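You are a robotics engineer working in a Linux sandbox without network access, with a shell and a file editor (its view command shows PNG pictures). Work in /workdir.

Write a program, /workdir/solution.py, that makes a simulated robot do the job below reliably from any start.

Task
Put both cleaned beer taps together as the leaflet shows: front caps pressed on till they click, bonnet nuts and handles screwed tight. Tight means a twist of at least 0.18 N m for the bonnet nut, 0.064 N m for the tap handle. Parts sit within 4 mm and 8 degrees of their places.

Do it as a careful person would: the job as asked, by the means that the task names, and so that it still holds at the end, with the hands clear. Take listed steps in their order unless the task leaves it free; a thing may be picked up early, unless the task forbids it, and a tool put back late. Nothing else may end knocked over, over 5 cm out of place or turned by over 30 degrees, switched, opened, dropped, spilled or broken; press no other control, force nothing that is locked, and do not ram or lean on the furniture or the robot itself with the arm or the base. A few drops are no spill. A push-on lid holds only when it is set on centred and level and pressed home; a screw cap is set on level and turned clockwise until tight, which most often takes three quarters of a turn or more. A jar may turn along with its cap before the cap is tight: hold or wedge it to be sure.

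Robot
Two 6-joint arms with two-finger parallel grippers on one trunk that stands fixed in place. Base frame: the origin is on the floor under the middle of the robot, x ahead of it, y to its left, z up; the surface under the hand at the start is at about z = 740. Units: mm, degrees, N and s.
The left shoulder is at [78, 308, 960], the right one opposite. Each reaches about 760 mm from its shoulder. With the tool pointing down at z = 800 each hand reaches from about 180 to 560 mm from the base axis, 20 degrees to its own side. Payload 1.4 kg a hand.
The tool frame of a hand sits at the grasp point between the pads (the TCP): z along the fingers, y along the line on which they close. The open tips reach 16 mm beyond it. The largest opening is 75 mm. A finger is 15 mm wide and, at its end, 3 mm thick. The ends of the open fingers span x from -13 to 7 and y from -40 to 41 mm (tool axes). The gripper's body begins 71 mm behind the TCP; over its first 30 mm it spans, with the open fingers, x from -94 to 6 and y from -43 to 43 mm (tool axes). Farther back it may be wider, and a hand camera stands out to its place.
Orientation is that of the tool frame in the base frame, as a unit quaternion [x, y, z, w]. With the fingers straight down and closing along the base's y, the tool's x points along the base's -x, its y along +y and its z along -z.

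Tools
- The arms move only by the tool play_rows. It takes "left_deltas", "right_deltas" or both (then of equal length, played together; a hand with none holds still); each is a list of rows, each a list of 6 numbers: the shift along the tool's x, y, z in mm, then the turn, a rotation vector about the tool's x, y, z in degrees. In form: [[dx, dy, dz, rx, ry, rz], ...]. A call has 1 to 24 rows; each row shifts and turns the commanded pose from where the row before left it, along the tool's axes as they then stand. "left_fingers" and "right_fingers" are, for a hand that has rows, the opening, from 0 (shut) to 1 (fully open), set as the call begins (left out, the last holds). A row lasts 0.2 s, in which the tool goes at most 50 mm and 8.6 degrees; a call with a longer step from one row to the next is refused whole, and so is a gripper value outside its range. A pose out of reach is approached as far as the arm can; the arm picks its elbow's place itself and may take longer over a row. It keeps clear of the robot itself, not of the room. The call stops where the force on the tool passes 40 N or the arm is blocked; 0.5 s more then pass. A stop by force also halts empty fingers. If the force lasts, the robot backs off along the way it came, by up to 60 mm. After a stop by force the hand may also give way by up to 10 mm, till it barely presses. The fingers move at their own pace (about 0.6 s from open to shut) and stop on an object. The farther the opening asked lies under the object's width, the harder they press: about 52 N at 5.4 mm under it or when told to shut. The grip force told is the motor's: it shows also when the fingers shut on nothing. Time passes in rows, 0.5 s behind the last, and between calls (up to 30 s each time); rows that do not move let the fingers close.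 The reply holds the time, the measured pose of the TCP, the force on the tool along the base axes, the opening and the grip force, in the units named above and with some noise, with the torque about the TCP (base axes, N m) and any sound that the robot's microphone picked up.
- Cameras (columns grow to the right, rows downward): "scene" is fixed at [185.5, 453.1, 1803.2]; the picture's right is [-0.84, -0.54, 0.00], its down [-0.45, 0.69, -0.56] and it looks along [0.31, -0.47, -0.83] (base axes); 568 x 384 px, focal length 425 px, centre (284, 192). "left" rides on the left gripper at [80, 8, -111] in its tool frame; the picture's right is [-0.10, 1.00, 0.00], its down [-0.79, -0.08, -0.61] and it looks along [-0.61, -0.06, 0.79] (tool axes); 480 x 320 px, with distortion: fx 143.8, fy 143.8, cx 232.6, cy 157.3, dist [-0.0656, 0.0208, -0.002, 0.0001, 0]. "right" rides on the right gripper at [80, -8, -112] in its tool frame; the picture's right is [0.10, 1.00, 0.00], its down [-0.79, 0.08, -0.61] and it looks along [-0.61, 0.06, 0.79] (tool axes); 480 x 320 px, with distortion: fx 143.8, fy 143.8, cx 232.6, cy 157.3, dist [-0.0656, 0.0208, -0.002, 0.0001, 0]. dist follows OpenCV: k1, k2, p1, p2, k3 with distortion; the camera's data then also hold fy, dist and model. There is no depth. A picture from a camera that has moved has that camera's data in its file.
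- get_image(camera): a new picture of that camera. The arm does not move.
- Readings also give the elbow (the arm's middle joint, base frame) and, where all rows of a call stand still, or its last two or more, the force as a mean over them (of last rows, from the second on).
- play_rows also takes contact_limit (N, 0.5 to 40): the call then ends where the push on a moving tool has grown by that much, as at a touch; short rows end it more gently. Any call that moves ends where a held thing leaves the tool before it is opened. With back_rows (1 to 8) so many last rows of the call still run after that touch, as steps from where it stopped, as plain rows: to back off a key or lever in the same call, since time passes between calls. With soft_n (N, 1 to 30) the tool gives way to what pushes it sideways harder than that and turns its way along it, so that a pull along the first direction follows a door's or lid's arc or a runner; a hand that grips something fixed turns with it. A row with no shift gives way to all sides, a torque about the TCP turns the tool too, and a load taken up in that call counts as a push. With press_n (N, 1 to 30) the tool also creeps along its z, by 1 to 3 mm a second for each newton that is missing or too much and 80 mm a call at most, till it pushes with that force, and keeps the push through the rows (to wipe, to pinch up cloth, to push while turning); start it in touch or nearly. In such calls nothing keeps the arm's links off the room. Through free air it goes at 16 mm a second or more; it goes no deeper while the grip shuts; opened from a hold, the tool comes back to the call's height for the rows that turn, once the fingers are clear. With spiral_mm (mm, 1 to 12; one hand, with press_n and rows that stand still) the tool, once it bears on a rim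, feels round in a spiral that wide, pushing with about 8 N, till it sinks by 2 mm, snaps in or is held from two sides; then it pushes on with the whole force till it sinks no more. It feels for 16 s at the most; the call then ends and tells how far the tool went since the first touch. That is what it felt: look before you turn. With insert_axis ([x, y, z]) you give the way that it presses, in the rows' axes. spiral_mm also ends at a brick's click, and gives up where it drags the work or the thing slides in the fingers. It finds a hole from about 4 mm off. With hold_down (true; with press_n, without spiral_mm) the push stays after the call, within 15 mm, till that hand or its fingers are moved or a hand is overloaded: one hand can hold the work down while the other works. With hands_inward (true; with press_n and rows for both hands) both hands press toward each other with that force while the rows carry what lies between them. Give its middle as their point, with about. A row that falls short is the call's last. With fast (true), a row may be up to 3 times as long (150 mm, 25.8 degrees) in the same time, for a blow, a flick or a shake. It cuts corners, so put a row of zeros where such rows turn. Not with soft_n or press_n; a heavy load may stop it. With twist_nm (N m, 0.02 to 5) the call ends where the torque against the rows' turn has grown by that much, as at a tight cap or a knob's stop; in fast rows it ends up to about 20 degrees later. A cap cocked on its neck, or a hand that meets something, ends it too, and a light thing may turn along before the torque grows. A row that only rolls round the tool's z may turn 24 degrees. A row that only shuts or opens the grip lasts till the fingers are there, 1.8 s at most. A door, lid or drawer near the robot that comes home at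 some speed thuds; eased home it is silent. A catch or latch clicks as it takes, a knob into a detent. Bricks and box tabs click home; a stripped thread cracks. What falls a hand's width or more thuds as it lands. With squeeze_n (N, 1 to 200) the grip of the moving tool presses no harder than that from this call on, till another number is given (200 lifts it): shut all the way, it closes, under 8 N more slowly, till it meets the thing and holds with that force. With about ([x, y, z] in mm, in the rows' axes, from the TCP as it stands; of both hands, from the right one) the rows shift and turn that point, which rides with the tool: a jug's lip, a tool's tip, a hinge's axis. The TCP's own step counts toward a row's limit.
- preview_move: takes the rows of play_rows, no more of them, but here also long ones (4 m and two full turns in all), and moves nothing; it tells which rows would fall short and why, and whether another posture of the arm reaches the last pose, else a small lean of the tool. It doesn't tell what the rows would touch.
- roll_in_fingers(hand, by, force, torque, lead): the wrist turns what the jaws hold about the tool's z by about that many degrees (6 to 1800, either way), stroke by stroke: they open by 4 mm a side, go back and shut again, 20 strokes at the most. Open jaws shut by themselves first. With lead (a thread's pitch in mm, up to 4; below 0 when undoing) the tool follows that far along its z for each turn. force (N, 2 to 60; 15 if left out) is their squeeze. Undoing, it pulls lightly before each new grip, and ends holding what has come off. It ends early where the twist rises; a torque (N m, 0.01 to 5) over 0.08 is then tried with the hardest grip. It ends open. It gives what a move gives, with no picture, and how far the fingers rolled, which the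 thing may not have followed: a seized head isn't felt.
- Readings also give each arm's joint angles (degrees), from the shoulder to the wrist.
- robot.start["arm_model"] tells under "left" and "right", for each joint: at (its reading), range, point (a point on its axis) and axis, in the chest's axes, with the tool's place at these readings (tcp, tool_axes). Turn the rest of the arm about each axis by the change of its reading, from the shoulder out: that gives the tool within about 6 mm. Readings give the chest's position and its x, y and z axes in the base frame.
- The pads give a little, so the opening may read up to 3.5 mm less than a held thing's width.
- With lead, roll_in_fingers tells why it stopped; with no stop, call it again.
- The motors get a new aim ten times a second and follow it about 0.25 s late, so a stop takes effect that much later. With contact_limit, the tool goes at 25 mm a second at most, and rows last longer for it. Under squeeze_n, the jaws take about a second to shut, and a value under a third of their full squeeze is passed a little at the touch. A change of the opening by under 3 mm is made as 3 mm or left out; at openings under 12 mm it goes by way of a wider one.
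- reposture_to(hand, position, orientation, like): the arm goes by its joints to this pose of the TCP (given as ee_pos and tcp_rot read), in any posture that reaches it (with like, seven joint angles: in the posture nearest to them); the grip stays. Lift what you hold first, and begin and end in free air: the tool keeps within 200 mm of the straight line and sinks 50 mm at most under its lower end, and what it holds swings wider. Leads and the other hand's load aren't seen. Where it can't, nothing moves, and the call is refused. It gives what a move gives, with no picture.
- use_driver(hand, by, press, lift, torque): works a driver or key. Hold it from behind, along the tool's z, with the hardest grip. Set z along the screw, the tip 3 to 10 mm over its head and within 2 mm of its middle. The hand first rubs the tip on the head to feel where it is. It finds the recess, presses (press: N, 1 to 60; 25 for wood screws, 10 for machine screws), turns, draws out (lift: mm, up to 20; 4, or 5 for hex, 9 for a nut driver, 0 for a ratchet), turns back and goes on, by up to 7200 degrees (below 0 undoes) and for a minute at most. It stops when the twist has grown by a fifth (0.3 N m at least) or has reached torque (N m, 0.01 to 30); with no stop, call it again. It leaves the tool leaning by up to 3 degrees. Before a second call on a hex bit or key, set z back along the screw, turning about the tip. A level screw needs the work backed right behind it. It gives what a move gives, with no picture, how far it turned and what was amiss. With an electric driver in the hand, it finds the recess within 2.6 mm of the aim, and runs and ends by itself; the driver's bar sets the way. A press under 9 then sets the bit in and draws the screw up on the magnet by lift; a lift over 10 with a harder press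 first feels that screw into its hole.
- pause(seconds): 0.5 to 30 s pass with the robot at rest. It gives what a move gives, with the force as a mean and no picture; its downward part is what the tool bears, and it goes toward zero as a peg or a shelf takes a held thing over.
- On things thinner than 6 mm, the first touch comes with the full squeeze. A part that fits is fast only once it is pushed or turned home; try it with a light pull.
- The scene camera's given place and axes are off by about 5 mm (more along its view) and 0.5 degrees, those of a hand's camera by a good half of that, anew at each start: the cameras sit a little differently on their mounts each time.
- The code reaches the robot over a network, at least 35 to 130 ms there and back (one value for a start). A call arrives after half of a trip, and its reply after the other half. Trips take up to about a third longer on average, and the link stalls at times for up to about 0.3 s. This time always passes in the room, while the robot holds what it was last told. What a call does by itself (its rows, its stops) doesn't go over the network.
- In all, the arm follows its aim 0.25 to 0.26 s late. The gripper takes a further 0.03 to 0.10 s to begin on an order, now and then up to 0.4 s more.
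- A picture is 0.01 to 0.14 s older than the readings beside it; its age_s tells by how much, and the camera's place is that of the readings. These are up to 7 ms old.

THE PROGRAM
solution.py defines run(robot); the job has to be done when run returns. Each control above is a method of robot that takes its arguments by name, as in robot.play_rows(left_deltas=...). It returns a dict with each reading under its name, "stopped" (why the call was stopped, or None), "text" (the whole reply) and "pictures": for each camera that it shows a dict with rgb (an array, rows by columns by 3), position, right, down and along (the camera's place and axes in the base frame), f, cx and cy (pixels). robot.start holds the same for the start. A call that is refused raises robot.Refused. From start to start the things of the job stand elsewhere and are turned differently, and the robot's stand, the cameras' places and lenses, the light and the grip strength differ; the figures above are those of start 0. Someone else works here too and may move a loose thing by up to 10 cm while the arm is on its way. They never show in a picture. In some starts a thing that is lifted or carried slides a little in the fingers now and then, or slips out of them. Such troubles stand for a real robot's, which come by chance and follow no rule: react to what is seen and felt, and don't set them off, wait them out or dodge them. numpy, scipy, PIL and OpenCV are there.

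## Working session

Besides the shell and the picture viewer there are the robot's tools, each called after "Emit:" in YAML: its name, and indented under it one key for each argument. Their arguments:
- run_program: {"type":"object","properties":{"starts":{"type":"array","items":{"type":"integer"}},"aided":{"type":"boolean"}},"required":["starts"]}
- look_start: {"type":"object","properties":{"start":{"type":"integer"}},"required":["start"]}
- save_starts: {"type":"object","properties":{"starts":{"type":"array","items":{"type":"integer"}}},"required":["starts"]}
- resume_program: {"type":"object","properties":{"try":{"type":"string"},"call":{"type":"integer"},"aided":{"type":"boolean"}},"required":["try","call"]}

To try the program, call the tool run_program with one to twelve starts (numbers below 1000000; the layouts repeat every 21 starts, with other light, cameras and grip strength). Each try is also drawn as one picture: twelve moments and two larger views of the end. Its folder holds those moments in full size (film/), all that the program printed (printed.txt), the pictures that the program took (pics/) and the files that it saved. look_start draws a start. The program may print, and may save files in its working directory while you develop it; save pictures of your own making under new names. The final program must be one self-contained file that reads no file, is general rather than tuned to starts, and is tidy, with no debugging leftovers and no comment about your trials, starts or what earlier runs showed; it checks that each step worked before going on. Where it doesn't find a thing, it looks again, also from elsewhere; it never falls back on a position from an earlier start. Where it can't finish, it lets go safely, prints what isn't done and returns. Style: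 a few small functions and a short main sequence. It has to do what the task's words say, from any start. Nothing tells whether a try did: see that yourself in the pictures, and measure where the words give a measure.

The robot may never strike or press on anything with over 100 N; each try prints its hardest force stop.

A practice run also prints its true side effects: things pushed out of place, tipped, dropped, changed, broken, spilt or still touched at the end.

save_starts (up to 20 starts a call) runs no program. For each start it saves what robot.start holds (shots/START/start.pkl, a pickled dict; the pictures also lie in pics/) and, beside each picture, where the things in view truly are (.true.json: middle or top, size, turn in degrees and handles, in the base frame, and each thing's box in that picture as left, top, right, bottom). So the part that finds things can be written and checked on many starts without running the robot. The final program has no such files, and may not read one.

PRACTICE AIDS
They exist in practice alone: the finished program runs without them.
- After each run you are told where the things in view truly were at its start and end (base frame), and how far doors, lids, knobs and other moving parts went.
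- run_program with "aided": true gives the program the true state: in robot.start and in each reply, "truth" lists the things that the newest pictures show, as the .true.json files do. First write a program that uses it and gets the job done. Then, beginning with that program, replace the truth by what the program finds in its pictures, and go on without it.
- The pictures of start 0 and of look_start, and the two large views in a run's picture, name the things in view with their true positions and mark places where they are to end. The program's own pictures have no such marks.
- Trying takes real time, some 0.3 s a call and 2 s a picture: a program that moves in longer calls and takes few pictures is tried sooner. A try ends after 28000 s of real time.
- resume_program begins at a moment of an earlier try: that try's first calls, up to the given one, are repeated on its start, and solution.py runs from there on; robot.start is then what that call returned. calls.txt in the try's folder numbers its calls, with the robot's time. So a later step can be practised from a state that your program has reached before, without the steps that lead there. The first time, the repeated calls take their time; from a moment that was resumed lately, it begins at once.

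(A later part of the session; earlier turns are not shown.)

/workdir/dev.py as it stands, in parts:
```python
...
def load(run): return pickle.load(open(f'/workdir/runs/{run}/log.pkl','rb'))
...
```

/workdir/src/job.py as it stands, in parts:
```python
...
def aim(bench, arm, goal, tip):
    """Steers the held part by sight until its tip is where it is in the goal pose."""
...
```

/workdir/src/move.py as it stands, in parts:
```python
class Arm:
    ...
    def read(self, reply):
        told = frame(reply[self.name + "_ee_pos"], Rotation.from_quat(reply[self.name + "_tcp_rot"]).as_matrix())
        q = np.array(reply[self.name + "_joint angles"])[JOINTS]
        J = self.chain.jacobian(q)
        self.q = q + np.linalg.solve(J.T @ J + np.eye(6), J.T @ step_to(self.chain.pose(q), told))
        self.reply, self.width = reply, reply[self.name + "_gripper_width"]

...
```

Emit:
run_program:
  starts: [171,172,164,168,169,170,152,154,157,161,193,159]
  aided: true

```text
start 171: the program ran to its end; ended at 1541 s after 961 calls; force stops 0; side effects: none; picture: runs/034_start171/film.png
truly, at the start (base frame, mm): valve piston middle [372.0, 360.0, 767.0], turned -90.0 degrees; ball lever middle [445.0, 360.0, 788.0], turned -90.0 degrees; brass collar middle [621.0, 333.0, 746.0], turned -155.0 degrees; beer badge middle [517.0, 260.0, 787.0], turned -90.0 degrees; valve piston middle [375.0, -240.0, 767.0], turned -90.0 degrees; ball lever middle [445.0, -240.0, 788.0], turned -90.0 degrees; ball washer middle [416.0, -62.0, 746.0], turned -149.0 degrees; brass collar middle [332.0, -279.0, 756.0], turned -93.0 degrees; water badge middle [517.0, -340.0, 787.0], turned -90.0 degrees; front cap middle [420.0, 312.0, 763.0], turned -85.0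 degrees; bonnet nut middle [410.0, 243.0, 761.0], turned -88.0 degrees; tap handle middle [499.0, 315.0, 761.0], turned -97.0 degrees; front cap middle [377.0, -326.0, 763.0], turned -60.0 degrees; bonnet nut middle [465.0, -292.0, 761.0], turned -127.0 degrees; tap handle middle [517.0, -240.0, 797.0], turned -90.0 degrees
truly, at the end (base frame, mm): ball washer middle [554.0, 78.0, 752.0], turned 108.0 degrees; beer badge middle [517.0, 260.0, 787.0], turned -90.0 degrees; valve piston middle [501.0, -58.0, 839.0], turned -90.0 degrees; ball lever middle [505.0, -58.0, 870.0], turned -90.0 degrees; brass collar middle [332.0, -279.0, 756.0], turned -93.0 degrees; water badge middle [517.0, -340.0, 787.0], turned -90.0 degrees; front cap middle [473.0, 58.0, 840.0], turned -90.0 degrees; bonnet nut middle [505.0, 58.0, 869.0], turned -127.0 degrees; tap handle middle [505.0, 58.0, 940.0], turned 156.0 degrees; front cap middle [473.0, -58.0, 840.0], turned -90.0 degrees; bonnet nut middle [465.0, -292.0, 761.0], turned -127.0 degrees; tap handle middle [517.0, -240.0, 797.0], turned -90.0 degrees
Trouble: the fingers missed the part
Trouble: the fingers missed the part
Trouble: the fingers missed the part
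Trouble: the fingers missed the part
Trouble: the fingers missed the part
Trouble: the fingers missed the part
Trouble: the fingers missed the part
Trouble: injected
Trouble: no way to take the ball washer
Trouble: no way to take the ball washer
Trouble: no way to take the ball washer
Trouble: no way to take the ball washer
Trouble: no way to take the ball washer
Trouble: no way to take the ball washer
Trouble: no way to take the ball washer
NOT DONE right ball washer
real 2228 cpu 147

start 172: the program ran to its end; ended at 2341 s after 1414 calls; force stops 0; side effects: none; picture: runs/034_start172/film.png
truly, at the start (base frame, mm): valve piston middle [375.0, 410.0, 767.0], turned -90.0 degrees; ball lever middle [445.0, 410.0, 788.0], turned -90.0 degrees; ball washer middle [345.0, 352.0, 756.0], turned -72.0 degrees; brass collar middle [644.0, 78.0, 746.0], turned -4.0 degrees; beer badge middle [517.0, 310.0, 787.0], turned -90.0 degrees; valve piston middle [375.0, -190.0, 767.0], turned -90.0 degrees; ball lever middle [445.0, -190.0, 788.0], turned -90.0 degrees; brass collar middle [613.0, -229.0, 746.0], turned 78.0 degrees; water badge middle [517.0, -290.0, 787.0], turned -90.0 degrees; front cap middle [382.0, 350.0, 768.0], turned -90.0 degrees; bonnet nut middle [381.0, 301.0, 761.0], turned -101.0 degrees; tap handle middle [436.0, 333.0, 761.0], turned -91.0 degrees; front cap middle [353.0, -282.0, 760.0], turned 11.0 degrees; bonnet nut middle [476.0, -318.0, 761.0], turned -66.0 degrees; tap handle middle [498.0, -227.0, 761.0], turned 87.0 degrees
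truly, at the end (base frame, mm): brass collar middle [644.0, 78.0, 746.0], turned -4.0 degrees; beer badge middle [517.0, 310.0, 787.0], turned -90.0 degrees; ball lever middle [505.0, -8.0, 870.0], turned 90.0 degrees; ball washer middle [571.0, -121.0, 746.0], turned 29.0 degrees; brass collar middle [506.0, 108.0, 886.0], turned 117.0 degrees; water badge middle [517.0, -290.0, 787.0], turned -90.0 degrees; front cap middle [473.0, 108.0, 840.0], turned -90.0 degrees; bonnet nut middle [505.0, 108.0, 869.0], turned -140.0 degrees; tap handle middle [506.0, 108.0, 940.0], turned 163.0 degrees; front cap middle [473.0, -8.0, 840.0], turned 90.0 degrees; bonnet nut middle [476.0, -318.0, 761.0], turned -66.0 degrees; tap handle middle [498.0, -227.0, 761.0], turned 87.0 degrees
Trouble: no way to take the ball washer
Trouble: no way to take the ball washer
Trouble: no way to take the ball washer
Trouble: no way to take the ball washer
Trouble: no way to take the ball washer
Trouble: no way to take the ball washer
Trouble: no way to take the ball washer
Trouble: injected
Trouble: the piston is not where it was
Trouble: injected
Trouble: stopped in row 6 (right hand): the held thing left the tool; the commanded pose is now the measured one
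Trouble: the fingers missed the part
Trouble: the fingers missed the part
Trouble: the fingers missed the part
Trouble: the fingers missed the part
Trouble: the fingers missed the part
Trouble: the fingers missed the part
NOT DONE right ball washer
real 3119 cpu 203

start 164: the program ran to its end; ended at 2741 s after 1665 calls; force stops 0; side effects: none; picture: runs/034_start164/film.png
truly, at the start (base frame, mm): valve piston middle [425.0, 210.0, 767.0], turned -90.0 degrees; ball lever middle [495.0, 210.0, 788.0], turned -90.0 degrees; brass collar middle [441.0, -217.0, 746.0], turned -148.0 degrees; beer badge middle [567.0, 110.0, 787.0], turned -90.0 degrees; valve piston middle [425.0, -390.0, 767.0], turned -90.0 degrees; ball lever middle [495.0, -390.0, 788.0], turned -90.0 degrees; ball washer middle [450.0, -588.0, 746.0], turned 114.0 degrees; brass collar middle [475.0, -91.0, 746.0], turned 11.0 degrees; water badge middle [567.0, -490.0, 787.0], turned -90.0 degrees; front cap middle [431.0, 116.0, 763.0], turned -96.0 degrees; bonnet nut middle [495.0, 151.0, 761.0], turned -29.0 degrees; tap handle middle [567.0, 210.0, 797.0], turned -90.0 degrees; front cap middle [477.0, -504.0, 763.0], turned -74.0 degrees; bonnet nut middle [497.0, -450.0, 761.0], turned -103.0 degrees; tap handle middle [567.0, -390.0, 797.0], turned -90.0 degrees
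truly, at the end (base frame, mm): brass collar middle [554.0, -208.0, 886.0], turned -149.0 degrees; beer badge middle [563.0, 22.0, 762.0], turned -90.0 degrees; brass collar middle [555.0, -92.0, 886.0], turned 9.0 degrees; water badge middle [567.0, -490.0, 787.0], turned -90.0 degrees; front cap middle [523.0, -92.0, 840.0], turned -90.0 degrees; bonnet nut middle [555.0, -92.0, 869.0], turned -71.0 degrees; tap handle middle [555.0, -92.0, 940.0], turned -120.0 degrees; front cap middle [523.0, -208.0, 840.0], turned -90.0 degrees; bonnet nut middle [555.0, -208.0, 869.0], turned -94.0 degrees; tap handle middle [555.0, -208.0, 940.0], turned -69.0 degrees
Trouble: the piston does not go on
Trouble: the piston is not at its stop
Trouble: the front cap is not where it was
Trouble: injected
Trouble: injected
Trouble: no way to take the beer badge
Trouble: no way to take the beer badge
Trouble: no way to take the beer badge
Trouble: no way to take the beer badge
Trouble: no way to take the beer badge
Trouble: no way to take the beer badge
NOT DONE left beer badge
real 3788 cpu 194

start 168: the program ran to its end; ended at 1474 s after 870 calls; force stops 0; side effects: none; picture: runs/034_start168/film.png
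truly, at the start (base frame, mm): valve piston middle [425.0, 260.0, 767.0], turned -90.0 degrees; ball lever middle [495.0, 260.0, 788.0], turned -90.0 degrees; brass collar middle [399.0, 56.0, 746.0], turned -64.0 degrees; beer badge middle [567.0, 160.0, 787.0], turned -90.0 degrees; valve piston middle [425.0, -340.0, 767.0], turned -90.0 degrees; ball lever middle [495.0, -340.0, 788.0], turned -90.0 degrees; brass collar middle [415.0, -527.0, 746.0], turned -25.0 degrees; water badge middle [567.0, -440.0, 787.0], turned -90.0 degrees; front cap middle [446.0, 134.0, 763.0], turned -105.0 degrees; bonnet nut middle [520.0, 188.0, 761.0], turned -57.0 degrees; tap handle middle [567.0, 260.0, 797.0], turned -90.0 degrees; front cap middle [478.0, -395.0, 763.0], turned -74.0 degrees; bonnet nut middle [499.0, -456.0, 761.0], turned -151.0 degrees; tap handle middle [583.0, -319.0, 761.0], turned 31.0 degrees
truly, at the end (base frame, mm): ball lever middle [457.0, 225.0, 757.0], turned -85.0 degrees; beer badge middle [567.0, 160.0, 787.0], turned -90.0 degrees; valve piston middle [551.0, -158.0, 839.0], turned -90.0 degrees; brass collar middle [415.0, -527.0, 746.0], turned -25.0 degrees; water badge middle [567.0, -440.0, 787.0], turned -90.0 degrees; front cap middle [523.0, -42.0, 840.0], turned -90.0 degrees; bonnet nut middle [555.0, -42.0, 869.0], turned -91.0 degrees; tap handle middle [555.0, -42.0, 940.0], turned -121.0 degrees; front cap middle [523.0, -158.0, 840.0], turned -90.0 degrees; bonnet nut middle [499.0, -456.0, 761.0], turned -151.0 degrees; tap handle middle [583.0, -319.0, 761.0], turned 31.0 degrees
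Trouble: stopped in row 5 (left hand): the held thing left the tool; the commanded pose is now the measured one
Trouble: no way to take the ball lever
Trouble: stopped in row 9 (right hand): the held thing left the tool; the commanded pose is now the measured one
Trouble: the piston is not at its stop
Trouble: no way to take the ball lever
Trouble: no way to take the ball lever
Trouble: no way to take the ball lever
Trouble: no way to take the ball lever
Trouble: no way to take the ball lever
Trouble: no way to take the ball lever
Trouble: no way to take the ball lever
NOT DONE right ball lever
real 2181 cpu 142

start 169: the program ran to its end; ended at 1450 s after 915 calls; force stops 7, the hardest at 42 N; side effects: none; picture: runs/034_start169/film.png
truly, at the start (base frame, mm): valve piston middle [375.0, 410.0, 767.0], turned -90.0 degrees; ball lever middle [445.0, 410.0, 788.0], turned -90.0 degrees; brass collar middle [416.0, 85.0, 746.0], turned 18.0 degrees; beer badge middle [517.0, 310.0, 787.0], turned -90.0 degrees; valve piston middle [375.0, -190.0, 767.0], turned -90.0 degrees; ball lever middle [445.0, -190.0, 788.0], turned -90.0 degrees; ball washer middle [382.0, -304.0, 756.0], turned 84.0 degrees; brass collar middle [488.0, -78.0, 749.0], turned -104.0 degrees; water badge middle [517.0, -290.0, 787.0], turned -90.0 degrees; front cap middle [379.0, 302.0, 763.0], turned -81.0 degrees; bonnet nut middle [471.0, 300.0, 761.0], turned -76.0 degrees; tap handle middle [505.0, 385.0, 761.0], turned -19.0 degrees; front cap middle [358.0, -226.0, 763.0], turned -84.0 degrees; bonnet nut middle [446.0, -259.0, 761.0], turned -142.0 degrees; tap handle middle [517.0, -190.0, 797.0], turned -90.0 degrees
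truly, at the end (base frame, mm): beer badge middle [517.0, 310.0, 787.0], turned -90.0 degrees; valve piston middle [501.0, -8.0, 839.0], turned -90.0 degrees; ball lever middle [445.0, -190.0, 788.0], turned -90.0 degrees; ball washer middle [382.0, -304.0, 756.0], turned 84.0 degrees; brass collar middle [488.0, -78.0, 749.0], turned -104.0 degrees; water badge middle [517.0, -290.0, 787.0], turned -90.0 degrees; front cap middle [473.0, 108.0, 840.0], turned -90.0 degrees; bonnet nut middle [505.0, 108.0, 869.0], turned -130.0 degrees; tap handle middle [505.0, 108.0, 940.0], turned 86.0 degrees; front cap middle [350.0, 49.0, 753.0], turned -45.0 degrees; bonnet nut middle [446.0, -259.0, 761.0], turned -142.0 degrees; tap handle middle [517.0, -190.0, 797.0], turned -90.0 degrees
Trouble: injected
Trouble: stopped in row 5 (right hand): the force on the tool passed its limit at 40 N (the readings are from after the stop); the commanded pose is now the measured one
Trouble: stopped in row 3 (right hand): the force on the tool passed its limit at 42 N (the readings are from after the stop); the commanded pose is now the measured one
Trouble: stopped in row 4 (right hand): the force on the tool passed its limit at 41 N (the readings are from after the stop); the commanded pose is now the measured one
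Trouble: stopped in row 3 (right hand): the force on the tool passed its limit at 41 N (the readings are from after the stop); the commanded pose is now the measured one
Trouble: stopped in row 3 (right hand): the force on the tool passed its limit at 42 N (the readings are from after the stop); the commanded pose is now the measured one
Trouble: stopped in row 3 (right hand): the force on the tool passed its limit at 42 N (the readings are from after the stop); the commanded pose is now the measured one
Trouble: stopped in row 3 (right hand): the force on the tool passed its limit at 41 N (the readings are from after the stop); the commanded pose is now the measured one
NOT DONE right front cap
real 2186 cpu 76

start 170: the program ran to its end; ended at 1454 s after 865 calls; force stops 0; side effects: none; picture: runs/034_start170/film.png
truly, at the start (base frame, mm): valve piston middle [375.0, 310.0, 767.0], turned -90.0 degrees; ball lever middle [445.0, 310.0, 788.0], turned -90.0 degrees; brass collar middle [513.0, 400.0, 746.0], turned 74.0 degrees; beer badge middle [517.0, 210.0, 787.0], turned -90.0 degrees; valve piston middle [375.0, -290.0, 767.0], turned -90.0 degrees; ball lever middle [445.0, -290.0, 788.0], turned -90.0 degrees; brass collar middle [612.0, -490.0, 746.0], turned -75.0 degrees; water badge middle [517.0, -390.0, 787.0], turned -90.0 degrees; front cap middle [397.0, 215.0, 763.0], turned -98.0 degrees; bonnet nut middle [454.0, 226.0, 761.0], turned -87.0 degrees; tap handle middle [517.0, 293.0, 761.0], turned 96.0 degrees; front cap middle [362.0, -376.0, 763.0], turned -101.0 degrees; bonnet nut middle [437.0, -364.0, 761.0], turned -165.0 degrees; tap handle middle [517.0, -290.0, 797.0], turned -90.0 degrees
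truly, at the end (base frame, mm): brass collar middle [505.0, 8.0, 886.0], turned 34.0 degrees; beer badge middle [517.0, 210.0, 787.0], turned -90.0 degrees; ball lever middle [507.0, -110.0, 878.0], turned 1.0 degrees; brass collar middle [612.0, -490.0, 746.0], turned -75.0 degrees; water badge middle [517.0, -390.0, 787.0], turned -90.0 degrees; front cap middle [473.0, 8.0, 840.0], turned -90.0 degrees; bonnet nut middle [505.0, 8.0, 869.0], turned -124.0 degrees; tap handle middle [505.0, 8.0, 940.0], turned 95.0 degrees; front cap middle [473.0, -108.0, 840.0], turned -90.0 degrees; bonnet nut middle [437.0, -364.0, 761.0], turned -165.0 degrees; tap handle middle [517.0, -290.0, 797.0], turned -90.0 degrees
Trouble: injected
Trouble: stopped in row 21 (right hand): the held thing left the tool; the commanded pose is now the measured one
Trouble: no way to take the ball lever
Trouble: no way to take the ball lever
Trouble: no way to take the ball lever
Trouble: no way to take the ball lever
Trouble: no way to take the ball lever
NOT DONE right ball lever
real 2137 cpu 107

start 152: the program ran to its end; ended at 1257 s after 762 calls; force stops 1, the hardest at 40 N; side effects: none; picture: runs/034_start152/film.png
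truly, at the start (base frame, mm): valve piston middle [375.0, 310.0, 767.0], turned -90.0 degrees; ball lever middle [445.0, 310.0, 788.0], turned -90.0 degrees; brass collar middle [379.0, -34.0, 746.0], turned -75.0 degrees; beer badge middle [517.0, 210.0, 787.0], turned -90.0 degrees; valve piston middle [375.0, -290.0, 767.0], turned -90.0 degrees; ball lever middle [445.0, -290.0, 788.0], turned -90.0 degrees; ball washer middle [528.0, -476.0, 746.0], turned -15.0 degrees; brass collar middle [278.0, -358.0, 746.0], turned 21.0 degrees; water badge middle [517.0, -390.0, 787.0], turned -90.0 degrees; front cap middle [373.0, 225.0, 763.0], turned -111.0 degrees; bonnet nut middle [443.0, 199.0, 761.0], turned 32.0 degrees; tap handle middle [517.0, 310.0, 797.0], turned -90.0 degrees; front cap middle [431.0, -390.0, 763.0], turned -106.0 degrees; bonnet nut middle [451.0, -338.0, 761.0], turned 83.0 degrees; tap handle middle [517.0, -290.0, 797.0], turned -90.0 degrees
truly, at the end (base frame, mm): beer badge middle [517.0, 210.0, 787.0], turned -90.0 degrees; ball lever middle [438.0, -230.0, 750.0], turned -141.0 degrees; ball washer middle [528.0, -476.0, 746.0], turned -15.0 degrees; brass collar middle [278.0, -358.0, 746.0], turned 21.0 degrees; water badge middle [517.0, -390.0, 787.0], turned -90.0 degrees; front cap middle [473.0, 8.0, 840.0], turned -90.0 degrees; bonnet nut middle [505.0, 8.0, 869.0], turned 0.0 degrees; tap handle middle [505.0, 8.0, 940.0], turned -122.0 degrees; front cap middle [473.0, -108.0, 840.0], turned -90.0 degrees; bonnet nut middle [451.0, -338.0, 761.0], turned 83.0 degrees; tap handle middle [517.0, -290.0, 797.0], turned -90.0 degrees
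Trouble: the piston is not at its stop
Trouble: stopped in row 4 (left hand): the force on the tool passed its limit at 40 N (the readings are from after the stop); the commanded pose is now the measured one
Trouble: injected
Trouble: no way to take the ball lever
Trouble: no way to take the ball lever
Trouble: no way to take the ball lever
Trouble: no way to take the ball lever
Trouble: no way to take the ball lever
Trouble: no way to take the ball lever
NOT DONE right ball lever
real 1869 cpu 93

start 154: the program ran to its end; ended at 516 s after 309 calls; force stops 0; side effects: none; picture: runs/034_start154/film.png
truly, at the start (base frame, mm): valve piston middle [425.0, 260.0, 767.0], turned -90.0 degrees; ball lever middle [495.0, 260.0, 788.0], turned -90.0 degrees; brass collar middle [448.0, -26.0, 746.0], turned 169.0 degrees; beer badge middle [567.0, 160.0, 787.0], turned -90.0 degrees; valve piston middle [425.0, -340.0, 767.0], turned -90.0 degrees; ball lever middle [495.0, -340.0, 788.0], turned -90.0 degrees; ball washer middle [325.0, -545.0, 746.0], turned -141.0 degrees; brass collar middle [447.0, -158.0, 746.0], turned -122.0 degrees; water badge middle [567.0, -440.0, 787.0], turned -90.0 degrees; front cap middle [422.0, 154.0, 764.0], turned 66.0 degrees; bonnet nut middle [483.0, 176.0, 761.0], turned 1.0 degrees; tap handle middle [578.0, 250.0, 761.0], turned 113.0 degrees; front cap middle [489.0, -382.0, 763.0], turned -103.0 degrees; bonnet nut middle [478.0, -446.0, 761.0], turned -89.0 degrees; tap handle middle [578.0, -367.0, 761.0], turned -104.0 degrees
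truly, at the end (base frame, mm): valve piston middle [551.0, -42.0, 839.0], turned -91.0 degrees; ball lever middle [495.0, 260.0, 788.0], turned -90.0 degrees; ball washer middle [645.0, 134.0, 746.0], turned -155.0 degrees; brass collar middle [448.0, -26.0, 746.0], turned 169.0 degrees; beer badge middle [567.0, 160.0, 787.0], turned -90.0 degrees; valve piston middle [425.0, -340.0, 767.0], turned -90.0 degrees; ball lever middle [495.0, -340.0, 788.0], turned -90.0 degrees; ball washer middle [325.0, -545.0, 746.0], turned -141.0 degrees; brass collar middle [447.0, -158.0, 746.0], turned -122.0 degrees; water badge middle [567.0, -440.0, 787.0], turned -90.0 degrees; front cap middle [351.0, -101.0, 753.0], turned 45.0 degrees; bonnet nut middle [483.0, 176.0, 761.0], turned 1.0 degrees; tap handle middle [578.0, 250.0, 761.0], turned 113.0 degrees; front cap middle [489.0, -382.0, 763.0], turned -103.0 degrees; bonnet nut middle [478.0, -446.0, 761.0], turned -89.0 degrees; tap handle middle [578.0, -367.0, 761.0], turned -104.0 degrees
Trouble: the piston is not at its stop
Trouble: the front cap does not click
Trouble: the front cap does not click
Trouble: the front cap does not click
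Trouble: the front cap does not click
Trouble: the front cap does not click
Trouble: the front cap does not click
Trouble: the front cap does not click
NOT DONE left front cap
real 843 cpu 34

start 157: the program ran to its end; ended at 2888 s after 1685 calls; force stops 0; side effects: none; picture: runs/034_start157/film.png
truly, at the start (base frame, mm): valve piston middle [425.0, 360.0, 767.0], turned -90.0 degrees; ball lever middle [495.0, 360.0, 788.0], turned -90.0 degrees; ball washer middle [495.0, 76.0, 746.0], turned -7.0 degrees; brass collar middle [386.0, -29.0, 746.0], turned -178.0 degrees; beer badge middle [567.0, 260.0, 787.0], turned -90.0 degrees; valve piston middle [425.0, -240.0, 767.0], turned -90.0 degrees; ball lever middle [495.0, -240.0, 788.0], turned -90.0 degrees; ball washer middle [421.0, -437.0, 746.0], turned 65.0 degrees; brass collar middle [512.0, -138.0, 746.0], turned -33.0 degrees; water badge middle [567.0, -340.0, 787.0], turned -90.0 degrees; front cap middle [431.0, 242.0, 763.0], turned -70.0 degrees; bonnet nut middle [489.0, 269.0, 761.0], turned -126.0 degrees; tap handle middle [581.0, 326.0, 761.0], turned -1.0 degrees; front cap middle [418.0, -336.0, 763.0], turned -68.0 degrees; bonnet nut middle [477.0, -312.0, 761.0], turned -80.0 degrees; tap handle middle [567.0, -240.0, 797.0], turned -90.0 degrees
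truly, at the end (base frame, mm): beer badge middle [610.0, 111.0, 887.0], turned -91.0 degrees; brass collar middle [555.0, -59.0, 886.0], turned -21.0 degrees; water badge middle [610.0, -112.0, 887.0], turned -89.0 degrees; front cap middle [523.0, 58.0, 840.0], turned -90.0 degrees; bonnet nut middle [555.0, 58.0, 869.0], turned -145.0 degrees; tap handle middle [555.0, 58.0, 940.0], turned 91.0 degrees; front cap middle [523.0, -58.0, 840.0], turned -90.0 degrees; bonnet nut middle [555.0, -58.0, 869.0], turned -65.0 degrees; tap handle middle [555.0, -58.0, 940.0], turned -69.0 degrees
Trouble: injected
Trouble: the piston is not at its stop
Trouble: injected
real 4105 cpu 207

start 161: the program ran to its end; ended at 2207 s after 1366 calls; force stops 0; side effects: none; picture: runs/034_start161/film.png
truly, at the start (base frame, mm): valve piston middle [375.0, 310.0, 767.0], turned -90.0 degrees; ball lever middle [445.0, 310.0, 788.0], turned -90.0 degrees; ball washer middle [413.0, 4.0, 746.0], turned 91.0 degrees; brass collar middle [432.0, 419.0, 746.0], turned 77.0 degrees; beer badge middle [517.0, 210.0, 787.0], turned -90.0 degrees; valve piston middle [375.0, -290.0, 767.0], turned -90.0 degrees; ball lever middle [445.0, -290.0, 788.0], turned -90.0 degrees; ball washer middle [432.0, -167.0, 746.0], turned -36.0 degrees; brass collar middle [407.0, -127.0, 746.0], turned -19.0 degrees; water badge middle [517.0, -390.0, 787.0], turned -90.0 degrees; front cap middle [414.0, 215.0, 763.0], turned -118.0 degrees; bonnet nut middle [473.0, 201.0, 761.0], turned -85.0 degrees; tap handle middle [522.0, 280.0, 761.0], turned -164.0 degrees; front cap middle [358.0, -363.0, 763.0], turned -92.0 degrees; bonnet nut middle [447.0, -399.0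, 761.0], turned -49.0 degrees; tap handle middle [517.0, -290.0, 797.0], turned -90.0 degrees
truly, at the end (base frame, mm): brass collar middle [505.0, 8.0, 886.0], turned 27.0 degrees; beer badge middle [560.0, 62.0, 887.0], turned -90.0 degrees; brass collar middle [505.0, -108.0, 886.0], turned -19.0 degrees; water badge middle [559.0, -167.0, 901.0], turned -91.0 degrees; front cap middle [473.0, 8.0, 840.0], turned -90.0 degrees; bonnet nut middle [505.0, 8.0, 869.0], turned -122.0 degrees; tap handle middle [505.0, 8.0, 940.0], turned 157.0 degrees; front cap middle [473.0, -108.0, 840.0], turned -90.0 degrees; bonnet nut middle [505.0, -108.0, 869.0], turned -27.0 degrees; tap handle middle [505.0, -108.0, 940.0], turned -70.0 degrees
Trouble: injected
Trouble: injected
real 3125 cpu 124

start 193: the program ran to its end; ended at 2163 s after 1322 calls; force stops 2, the hardest at 40 N; side effects: none; picture: runs/034_start193/film.png
truly, at the start (base frame, mm): valve piston middle [375.0, 410.0, 767.0], turned -90.0 degrees; ball lever middle [445.0, 410.0, 788.0], turned -90.0 degrees; ball washer middle [345.0, 352.0, 756.0], turned -72.0 degrees; brass collar middle [644.0, 78.0, 746.0], turned -4.0 degrees; beer badge middle [517.0, 310.0, 787.0], turned -90.0 degrees; valve piston middle [375.0, -190.0, 767.0], turned -90.0 degrees; ball lever middle [445.0, -190.0, 788.0], turned -90.0 degrees; ball washer middle [571.0, -121.0, 746.0], turned 29.0 degrees; brass collar middle [613.0, -229.0, 746.0], turned 78.0 degrees; water badge middle [517.0, -290.0, 787.0], turned -90.0 degrees; front cap middle [382.0, 350.0, 768.0], turned -90.0 degrees; bonnet nut middle [381.0, 301.0, 761.0], turned -101.0 degrees; tap handle middle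 [436.0, 333.0, 761.0], turned -91.0 degrees; front cap middle [353.0, -282.0, 760.0], turned 11.0 degrees; bonnet nut middle [476.0, -318.0, 761.0], turned -66.0 degrees; tap handle middle [498.0, -227.0, 761.0], turned 87.0 degrees
truly, at the end (base frame, mm): brass collar middle [644.0, 78.0, 746.0], turned -4.0 degrees; beer badge middle [517.0, 310.0, 787.0], turned -90.0 degrees; brass collar middle [505.0, 108.0, 886.0], turned 117.0 degrees; water badge middle [517.0, -290.0, 787.0], turned -90.0 degrees; front cap middle [473.0, 108.0, 839.0], turned -90.0 degrees; bonnet nut middle [505.0, 108.0, 869.0], turned -143.0 degrees; tap handle middle [505.0, 108.0, 940.0], turned 164.0 degrees; front cap middle [473.0, -8.0, 840.0], turned -90.0 degrees; bonnet nut middle [505.0, -8.0, 869.0], turned -80.0 degrees; tap handle middle [498.0, -227.0, 761.0], turned 87.0 degrees
Trouble: no way to take the brass collar
Trouble: no way to take the brass collar
Trouble: no way to take the brass collar
Trouble: no way to take the brass collar
Trouble: no way to take the brass collar
Trouble: no way to take the brass collar
Trouble: no way to take the brass collar
Trouble: the front cap does not click
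Trouble: the front cap does not click
Trouble: the front cap does not click
Trouble: stopped in row 5 (left hand): the force on the tool passed its limit at 40 N (the readings are from after the stop); the commanded pose is now the measured one
Trouble: the front cap does not click
Trouble: stopped in row 15 (left hand): the force on the tool passed its limit at 40 N (the readings are from after the stop); the commanded pose is now the measured one
Trouble: injected
Trouble: the bonnet nut is not where it was
Trouble: no way to take the brass collar
Trouble: no way to take the brass collar
Trouble: no way to take the brass collar
Trouble: no way to take the brass collar
Trouble: no way to take the brass collar
Trouble: no way to take the brass collar
Trouble: no way to take the brass collar
NOT DONE right brass collar
real 3099 cpu 201

start 159: the program ran to its end; ended at 1899 s after 1187 calls; force stops 0; side effects: none; picture: runs/034_start159/film.png
truly, at the start (base frame, mm): valve piston middle [375.0, 310.0, 767.0], turned -90.0 degrees; ball lever middle [445.0, 310.0, 788.0], turned -90.0 degrees; brass collar middle [674.0, 248.0, 746.0], turned 92.0 degrees; beer badge middle [517.0, 210.0, 787.0], turned -90.0 degrees; valve piston middle [375.0, -290.0, 767.0], turned -90.0 degrees; ball lever middle [445.0, -290.0, 788.0], turned -90.0 degrees; ball washer middle [429.0, -174.0, 746.0], turned 48.0 degrees; brass collar middle [279.0, -182.0, 746.0], turned 164.0 degrees; water badge middle [517.0, -390.0, 787.0], turned -90.0 degrees; front cap middle [387.0, 219.0, 763.0], turned -80.0 degrees; bonnet nut middle [453.0, 224.0, 761.0], turned -76.0 degrees; tap handle middle [502.0, 319.0, 761.0], turned -126.0 degrees; front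 cap middle [484.0, -339.0, 763.0], turned -102.0 degrees; bonnet nut middle [436.0, -399.0, 761.0], turned -60.0 degrees; tap handle middle [517.0, -290.0, 797.0], turned -90.0 degrees
truly, at the end (base frame, mm): brass collar middle [505.0, 8.0, 886.0], turned 63.0 degrees; beer badge middle [517.0, 210.0, 787.0], turned -90.0 degrees; ball lever middle [470.0, -52.0, 747.0], turned -173.0 degrees; ball washer middle [429.0, -174.0, 746.0], turned 48.0 degrees; brass collar middle [279.0, -182.0, 746.0], turned 164.0 degrees; water badge middle [517.0, -390.0, 787.0], turned -90.0 degrees; front cap middle [473.0, 8.0, 840.0], turned -90.0 degrees; bonnet nut middle [505.0, 8.0, 869.0], turned -123.0 degrees; tap handle middle [505.0, 8.0, 940.0], turned 154.0 degrees; front cap middle [473.0, -108.0, 840.0], turned -90.0 degrees; bonnet nut middle [436.0, -399.0, 761.0], turned -60.0 degrees; tap handle middle [517.0, -290.0, 797.0], turned -90.0 degrees
Trouble: the front cap does not click
Trouble: the piston is not at its stop
Trouble: injected
Trouble: the ball lever does not sit at its place
Trouble: no way to take the ball lever
Trouble: no way to take the ball lever
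Trouble: no way to take the ball lever
Trouble: no way to take the ball lever
Trouble: no way to take the ball lever
NOT DONE right ball lever
real 2770 cpu 125
```

```bash
cd /workdir
cut -c1-170 runs/034_start154/dev.txt | sed -n 1,60p
```

```text
34 53s survey badge[12 260 48]0.65 badge[12 -340 48]0.67 piston[-129 -239 27]0.54 piston[-130 360 28]0.51 lever[-60 -240 48]0.52 lever[-58 360 48]0.45 handle[23 -267 22]0
34 53s #0 put_on left piston
34 53s   plan 4.7 left w11 y-2p38r-4
49 91s   grasp 9.9 [-140.0 360.4 27.8]
51 93s   picked [-129.9 359.8 28.0] T[-128 360 59]y-89t4 Gerr [-0.3 0.0 -0.3 -0.0 -0.5 -0.0]
61 105s   aim [-1.1 0.3 0.1 0.2 -0.6 0.3] 0.39 [-59.2 58.2 99.5] T[-61 58 99]y-90t10 y0p50r0
64 118s   in [-1.2 0.9 -1.1]
67 122s #1 g left piston
80 149s TROUBLE the piston is not at its stop 0.65 [0.9 0.4 -0.7]
93 167s   pushed T[-4 58 99]y-91t0
93 167s #2 put_on left front cap
102 187s   inspect front cap sure [-133.6 253.8 24.2] [-0.91 0.41 0.00] 0.51 T[-133 254 24]y66t90
102 187s   plan 4.6 left w26.5 y-29p45r-5
114 202s   grasp 25.5 [-134.2 254.0 24.7]
117 205s   picked [-133.5 253.9 24.1] T[-131 252 55]y65t90 Gerr [1.8 0.0 -1.1 0.0 0.2 0.0]
124 213s   aim [0.4 0.7 -0.1 0.0 -0.5 0.2] 0.48 [-42.1 58.6 102.0] T[-42 58 101]y99t84 y0p41r-0
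126 224s    out from [-37.4 59.4 100.6]
137 235s   aim [-1.4 -0.8 0.8 -0.2 -0.1 -0.6] 0.49 [-43.9 57.4 104.5] T[-44 57 104]y98t84 y-1p41r-0
139 246s   in [0.3 0.7 0.3]
147 258s TROUBLE the front cap does not click 0.48 [0.0 -0.3 0.1]
149 260s    out from [-31.8 59.7 100.3]
160 272s   aim [0.2 0.1 -0.0 0.0 0.1 0.6] 0.46 [-42.3 58.3 102.2] T[-42 57 102]y99t85 y-11p42r-10
162 283s   in [-0.0 0.8 -0.4]
170 295s TROUBLE the front cap does not click 0.46 [-0.0 -0.2 0.0]
172 297s    out from [-32.1 59.4 99.5]
182 307s   aim [-1.4 -0.8 0.5 -0.0 -0.9 -0.6] 0.45 [-43.9 57.3 102.5] T[-44 56 102]y94t86 y-1p41r-0
184 318s   in [0.1 0.3 0.3]
192 331s TROUBLE the front cap does not click 0.45 [-0.0 -0.2 -0.0]
194 332s    out from [-32.2 59.1 100.0]
210 350s   aim [-1.6 0.7 0.7 -0.0 1.3 0.7] 0.49 [-44.0 58.9 103.1] T[-44 58 103]y97t86 y-11p41r-10
212 360s   in [0.7 0.9 -0.7]
220 373s TROUBLE the front cap does not click 0.47 [-0.1 -0.2 -0.2]
222 375s    out from [-32.0 59.6 99.0]
233 386s   aim [-0.0 0.5 0.0 0.4 -0.5 0.4] 0.42 [-42.5 58.5 102.1] T[-43 58 102]y94t87 y1p42r0
235 397s   in [0.7 1.8 -0.6]
243 410s TROUBLE the front cap does not click 0.42 [0.0 -0.1 0.2]
244 411s    ! reposture_to None heard: snap
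245 411s    out from [-31.0 60.8 99.2]
246 414s    ! play_rows None heard: pop
258 425s   aim [-1.4 -0.2 0.3 0.0 0.7 0.4] 0.46 [-43.9 57.7 102.6] T[-44 57 102]y95t86 y0p40r0
260 436s   in [0.3 1.0 -0.5]
266 445s    ! play_rows None heard: snap
267 447s    ! play_rows None heard: pop
270 450s   grasp 25.3 [-33.4 58.2 100.1]
272 453s TROUBLE the front cap does not click 0.47 [0.1 -0.1 0.3]
274 455s    out from [-31.6 59.8 99.6]
284 464s   aim [-0.8 0.3 0.3 -0.2 0.8 0.4] 0.47 [-43.3 58.3 102.7] T[-43 57 102]y94t87 y-0p41r-0
286 475s   in [0.4 1.4 -0.7]
294 488s TROUBLE the front cap does not click 0.47 [0.1 0.1 0.2]
296 490s    out from [-30.8 60.5 99.4]
298 493s NOT DONE the front cap does not click
306 508s   put down y-45p45r0 [-205 0 13] [-0.7 0.7 0.0]
309 516s END
```

```bash
cd /workdir; grep -n "def press_cap" -A18 old/src7/job.py | cut -c1-170; cat > t81.py <<'E'
"""t81.py RUN a b : calls"""
from dev import *
D=load(sys.argv[1]);O=D['O']
for l in D['log']:
    if int(sys.argv[2])<=l[0]<=int(sys.argv[3]):
        r=l[3];n='left' if ('left_deltas' in l[2] or l[2].get('hand')=='left' or l[2].get('camera')=='left') else 'right'
        if l[1]=='get_image':
            print(l[0],'pic',*[f"{t['name'].split()[-1]}{(np.array(t['centre'])-O).round()}y{t['yaw']:.0f}t{t.get('tilt',0):.0f}" for t in r.get('truth',[]) if len(sys.argv)>4 and sys.argv[4] in t['name']]);continue
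        print(l[0],l[1][:4],n[0],len(l[2].get(n+'_deltas',[])),(np.array(r[n+'_ee_pos'])-O).round(1),np.array(r[n+'_ft_force']).round(),r[n+'_gripper_width'],[x for x in r['text'].splitlines() if 'heard' in x] or '')
E
python3 t81.py 034_start154 137 149 cap; python3 t81.py 034_start154 258 272 cap; grep -h "snap\|pop\|click" runs/034_start*/dev.txt | cut -d' ' -f3- | sort | uniq -c | sort -rn | head -5 | cut -c1-100
```

```text
151:def press_cap(arm):
152-    """Presses harder and harder until the cap clicks; the soft wrist passes on a hard push only along the hand."""
153-    q, tip, along = arm.q, arm.held.in_hand[:3, 3], arm.pose[:3, 2]
154-    arm.snapped, force = False, np.zeros(3)
155-    for push in range(13, 36, 3):
156-        last, force = force, 11 * X + (push - 11) * along / along[0]
157-        arm.play([q + arm.bearing(q, f, tip) for f in between([last, force], (.3, .7, 1, 1, 1))])
158-        if arm.snapped:
159-            break
160-    arm.play([q + arm.bearing(q, f, tip) for f in np.linspace(force, 0, 6)])
161-    if not arm.snapped:
162-        raise Trouble("the front cap does not click")
163-
164-
165-def check(bench, arm, part, pose):
166-    """Makes sure by a picture, and by more from elsewhere if in doubt, that the part sits in this pose and no higher."""
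167-    part.pose, part.fitted, pictures = pose, False, []
168-    for view in [None] + NEAR_VIEWS:
169-        if view is None or bench.glance(arm, part.place, 130 + part.kind.half, *view):
137 pic cap[-44.  57. 104.]y98t84 cap[ -66. -282.   23.]y-103t90
138 play l 24 [-42.   53.5 116. ] [-5.  5. -0.] 25.5 
139 play l 23 [-39.   52.8 115.8] [-1. -0.  2.] 25.5 
140 play l 5 [-35.   56.3 116.6] [-8. -2. -0.] 25.5 
141 play l 5 [-34.7  57.  115.7] [-13.   0.   2.] 25.5 
142 play l 5 [-34.1  57.7 114.6] [-17.  -2.   5.] 25.5 
143 play l 5 [-34.1  58.1 114. ] [-18.  -2.   8.] 25.5 
144 play l 5 [-33.8  58.7 113.1] [-21.  -2.  11.] 25.5 
145 play l 5 [-33.2  59.1 112.3] [-29.   3.  14.] 25.5 
146 play l 5 [-33.1  59.8 111.3] [-28.  -0.  17.] 25.5 
147 play l 5 [-32.5  60.3 110.8] [-31.  -1.  20.] 25.5 
148 repo l 0 [-37.6  53.9 115.2] [-4.  1.  4.] 25.5 
149 play l 1 [-38.1  53.7 115.3] [-3. -0.  2.] 25.5 
258 pic cap[-44.  57. 102.]y95t86 cap[ -66. -282.   23.]y-103t90
259 play l 24 [-41.7  53.2 114.7] [-5.  3. -0.] 25.3 
260 play l 23 [-39.   52.9 114.8] [-1.  1.  1.] 25.3 
261 play l 5 [-35.4  56.3 115.3] [-9. -2.  0.] 25.3 
262 play l 5 [-35.   56.9 114.5] [-12.  -1.   3.] 25.3 
263 play l 5 [-34.6  57.7 113.8] [-16.  -0.   5.] 25.3 
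264 play l 5 [-34.6  57.9 113. ] [-18.  -3.   9.] 25.3 
265 play l 5 [-33.6  58.4 112.2] [-20.  -2.  12.] 25.3 
266 play l 5 [-33.7  58.9 111.3] [-27.   2.  14.] 25.3 ['heard: snap']
267 play l 6 [-39.   52.9 114.9] [ 0.  1. -1.] 25.3 ['heard: pop']
268 repo l 0 [-39.4  52.4 114.9] [-0.  1. -1.] 25.3 
269 play l 1 [-39.6  52.  114.7] [-1.  1. -1.] 30.4 
270 play l 1 [-39.7  51.9 114.7] [-1.  1.  1.] 25.3 
271 play l 7 [-33.2  59.7 110.8] [-28.  -2.  18.] 25.3 
272 play l 5 [-32.8  60.3 110.2] [-28.  -5.  22.] 25.3 
     19    ! play_rows None heard: snap
      4    ! play_rows None heard: snap stops so far: 1, the hardest at 40 N
      3    ! play_rows None heard: pop
      2    ! play_rows None heard: pop stops so far: 1, the hardest at 40 N
      1 TROUBLE the front cap does not click 0.52 [-0.1 -0.2 -0.2]
```

```bash
cd /workdir; cat > t82.py <<'E'
from dev import *
for d in sorted(sum([glob.glob(f'runs/{a}_*') for a in sys.argv[1:]],[])):
    run=d[5:];D=load(run);O=D['O'];L=open(d+'/dev.txt').read().splitlines();log={l[0]:l for l in D['log']};cur=''
    for i,l in enumerate(L):
        w=l.split()
        if w[2].startswith('#'): cur=l
        if 'front cap' in cur and w[2]=='aim': aim=l
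        if 'front cap' in cur and w[2]=='in':
            n=int(w[0]);nm='left' if 'left_deltas' in log[n][2] else 'right';p0=np.array(log[n][3][nm+'_ee_pos']);o=[]
            for k in range(n+1,n+10):
                c=log[k]
                if c[1]!='play_rows' or len(c[2].get(nm+'_deltas',[]))<5: break
                h=''.join(x[7] for x in c[3]['text'].splitlines() if x.startswith('heard'))
                o.append(f"{-c[3][nm+'_ft_force'][0]:.0f}{h.upper()}")
                if not h or h=='s': dp=np.array(c[3][nm+'_ee_pos'])-p0 if len(c[2][nm+'_deltas'])==5 else dp
            print(run[:3],run[9:],nm[0],cur.split()[4][0],' '.join(w[3:6]),aim.split()[-2].split(']')[1],aim.split()[-1],'|',*o,dp.round(0))
E
python3 t82.py 030 034 | cut -c1-130
```

```text
030 106 l l [-0.1 1.1 -0.1] y-89t85 y2p31r1 | 11 10 13 18S -1 [ 5.  5. -2.]
030 106 r r [-0.1 0.1 -0.4] y-90t85 y-1p31r-0 | 12 14 16S 2 [ 6. -5. -1.]
030 108 l l [-0.4 0.9 0.4] y-90t83 y-0p35r0 | 11 13 16 18S 1 [ 5.  4. -1.]
030 108 r r [-0.9 -0.9 0.7] y-89t83 y1p39r1 | 12 13 16 19S 2 [ 5. -1. -0.]
030 109 l l [0.3 0.9 0.2] y-91t83 y0p35r-0 | 12 13 17 20S 2 [ 5.  2. -0.]
030 109 r r [0.0 -0.4 -0.4] y90t86 y1p41r0 | 11 13 15 19 23S 2 [ 6. -3. -0.]
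030 111 l l [-2.2 2.6 0.5] y-61t84 y0p40r0 | 10 10 14S -0 [ 6.  4. -1.]
030 111 r r [0.5 0.7 0.1] y-86t84 y1p40r1 | 12 14 18S 2P [ 5. -2.  0.]
030 112 l l [0.3 1.4 -1.1] y96t86 y1p43r0 | 13 15 18 20 21S 3 [ 6.  6. -2.]
030 112 r r [0.6 -0.0 -0.1] y-88t83 y0p41r-0 | 11 13 17 19S 1 [ 5. -2.  1.]
030 113 l l [0.3 1.0 0.4] y-89t83 y0p40r-0 | 13 16 16 19S 2 [ 5.  3. -0.]
030 113 r r [-0.1 0.0 -0.1] y-89t86 y-1p36r-1 | 14 14 16 19 22 24S 1 [ 5. -7. -3.]
030 114 l l [0.3 0.2 -0.4] y-89t84 y0p40r0 | 11 12 16S 1 [6. 1. 0.]
030 116 l l [-1.3 1.2 0.1] y-90t85 y0p40r-0 | 12 14 17 19 23S 2 [ 5.  6. -2.]
030 116 r r [-1.4 -0.3 -1.1] y-89t93 y-1p41r-0 | 10 12 15 20S 2 [ 6. -3.  1.]
030 117 l l [-2.1 0.3 0.5] y-89t84 y-1p36r-1 | 13 14 18 19S 1 [ 4.  5. -2.]
030 117 r r [-0.9 -0.0 0.5] y-89t84 y0p27r0 | 11 12 15S 3 [ 6. -2. -0.]
030 120 l l [0.6 1.4 -0.3] y-89t87 y-1p38r-1 | 12 13 18 20 23 25S 2 [ 5.  6. -2.]
030 120 r r [0.5 -0.5 1.1] y-91t84 y-1p40r-0 | 11 14 14 20S 2 [ 5. -5. -1.]
030 123 r l [1.6 0.5 0.1] y94t85 y17p31r10 | 17 15 13 18 20S 2 [ 7. -7. -6.]
030 123 r r [0.9 -1.0 0.2] y-90t86 y-1p31r-1 | 13 13 17 18S 3 [ 5. -4. -2.]
030 124 l l [-0.1 0.0 0.4] y-89t85 y-1p41r-0 | 11 12 16 18S 1 [ 5.  1. -0.]
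030 124 r r [0.0 -0.8 0.1] y-89t85 y1p37r0 | 12 14 18S 2 [ 5. -2.  0.]
034 152 l l [1.0 0.0 -0.4] y-89t85 y0p31r0 | 12 15 16 19 22S 2P [ 6.  6. -3.]
034 152 l l [1.7 0.9 -0.5] y-89t86 y0p31r0 | 13 12 15 18 23 23S -0 [ 6.  6. -4.]
034 152 r r [1.5 0.3 0.0] y-91t84 y-1p42r-0 | 12 13 14 17S 2 [ 5. -4.  0.]
034 154 l l [0.3 0.7 0.3] y98t84 y-1p41r-0 | 8 13 17 18 21 29 28 31 [ 6.  8. -5.]
034 154 l l [-0.0 0.8 -0.4] y99t85 y-11p42r-10 | 10 14 17 20 20 23 25 29 [ 6.  7. -4.]
034 154 l l [0.1 0.3 0.3] y94t86 y-1p41r-0 | 11 12 15 20 24 25 29 29 [ 6.  8. -5.]
034 154 l l [0.7 0.9 -0.7] y97t86 y-11p41r-10 | 13 15 14 17 21 23 26 28 [ 6.  7. -4.]
034 154 l l [0.7 1.8 -0.6] y94t87 y1p42r0 | 10 12 14 18 22 26 29 30 [ 6.  8. -5.]
034 154 l l [0.3 1.0 -0.5] y95t86 y0p40r0 | 9 12 16 18 20 27S -0P [ 5.  6. -4.]
034 154 l l [0.4 1.4 -0.7] y94t87 y-0p41r-0 | 8 13 15 20 22 23 26 31 [ 7.  8. -5.]
034 157 l l [0.5 1.3 -0.1] y-90t84 y-1p40r-1 | 12 13 15 19S 2 [ 5.  3. -0.]
034 157 r r [-0.6 -0.4 0.2] y-89t85 y-0p41r-0 | 12 11 14 18S 2 [ 5. -2.  0.]
034 159 l l [0.5 1.2 0.3] y-95t84 y-0p39r-0 | 11 13 17 22 22 26 26 31 [ 5.  8. -5.]
034 159 l l [0.1 0.2 -0.4] y-93t86 y0p39r-0 | 12 13 17 21 24 26 28S 1 [ 4.  8. -3.]
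034 159 r r [0.0 -0.0 0.5] y-89t85 y-1p30r-0 | 12 14 17 20S 1 [ 5. -2. -0.]
034 161 l l [1.9 2.1 0.2] y-90t83 y-1p41r-1 | 12 12 16 19S 0 [ 5.  5. -1.]
034 161 r r [0.8 0.2 -0.6] y-89t85 y-0p36r-0 | 12 13 16S 2 [ 5. -1.  1.]
034 164 l l [0.7 1.0 0.5] y-89t82 y-11p42r-10 | 11 12 18S 2 [ 6.  4. -1.]
034 164 r r [0.2 0.8 0.2] y-93t85 y0p41r-0 | 12 14 15 19S 1 [ 5. -2.  1.]
034 168 l l [0.7 1.6 -0.2] y-89t85 y-0p40r0 | 11 15 15 21S 1 [ 6.  5. -1.]
034 168 r r [-0.1 -0.5 0.2] y-91t84 y0p40r-0 | 11 12 14 18S 2 [ 4. -2.  0.]
034 169 l l [1.2 0.7 -0.2] y-90t85 y1p32r0 | 12 15 16 18S 3 [ 4.  6. -1.]
034 169 r r [0.7 -0.6 -0.0] y-91t85 y-1p31r0 | 10 15 16 18 22 25 2 [ 1. -1. -0.]
034 169 r r [0.9 -0.5 -0.1] y-90t85 y-1p32r-0 | 11 13 18 19 21 26 27 1 [ 1. -1. -1.]
034 169 r r [1.1 -0.1 0.1] y-91t84 y-0p30r0 | 11 12 19 18 21 26 29 0 [ 1. -1. -0.]
034 169 r r [0.7 -0.0 0.3] y-90t85 y-0p31r-0 | 10 14 16 19 23 26 26 1 [ 1. -1. -1.]
034 169 r r [1.0 -0.5 0.1] y-90t85 y-1p31r-1 | 11 15 19 24 24 24 29 -0 [ 1. -2. -1.]
034 169 r r [1.1 -0.4 -0.1] y-90t85 y-0p30r-0 | 11 16 16 19 23 25 27 0 [ 0. -1. -0.]
034 169 r r [1.1 -0.6 -0.1] y-91t86 y-1p31r-1 | 10 14 15 20 25 28 30 1 [ 1. -1. -0.]
034 170 l l [1.0 1.1 -1.0] y-90t88 y-0p44r0 | 11 14 14 18S 0 [5. 3. 0.]
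034 170 r r [-0.1 0.7 0.0] y-90t84 y-0p31r-0 | 13 14 17S 2 [ 5. -3.  0.]
034 171 l l [0.3 0.4 0.1] y-89t84 y-1p40r-0 | 12 12 16 18S 1 [ 5.  4. -0.]
034 171 r r [-0.8 0.1 0.4] y-90t85 y-0p36r-0 | 10 13 15 17S 2 [ 6. -2. -0.]
034 172 l l [0.5 0.4 0.0] y-91t84 y-0p36r0 | 12 12 16S -0 [5. 2. 0.]
034 172 l r [-0.5 0.5 -0.6] y89t89 y-0p48r1 | 9 12 16 17S 2 [5. 3. 0.]
034 193 l l [1.5 0.7 -0.5] y-90t85 y0p36r0 | 12 12 18 19 21 25 29 30 [ 6.  3. -2.]
034 193 l l [1.4 0.6 -1.0] y-90t86 y-0p36r-0 | 11 13 15 18 20 24 26 30 [ 6.  3. -2.]
034 193 l l [1.4 -0.4 -0.6] y-89t86 y-0p36r-0 | 10 13 17 17 21 25 26 30 [ 6.  4. -2.]
034 193 l l [1.5 0.1 -0.5] y-90t86 y0p35r0 | 11 11 15 18 0 [ 2.  2. -1.]
034 193 l l [1.6 -0.1 -0.9] y-90t86 y-0p36r0 | 12 13 17 20 22 26 27 30 [ 5.  4. -1.]
034 193 l l [1.5 0.4 -0.6] y-89t85 y0p35r0 | 12 14 17 20 22S -0P [ 6.  3. -0.]
034 193 l r [-0.5 1.3 0.1] y-89t86 y0p40r-0 | 13 14 18S 2 [ 5.  3. -0.]
```

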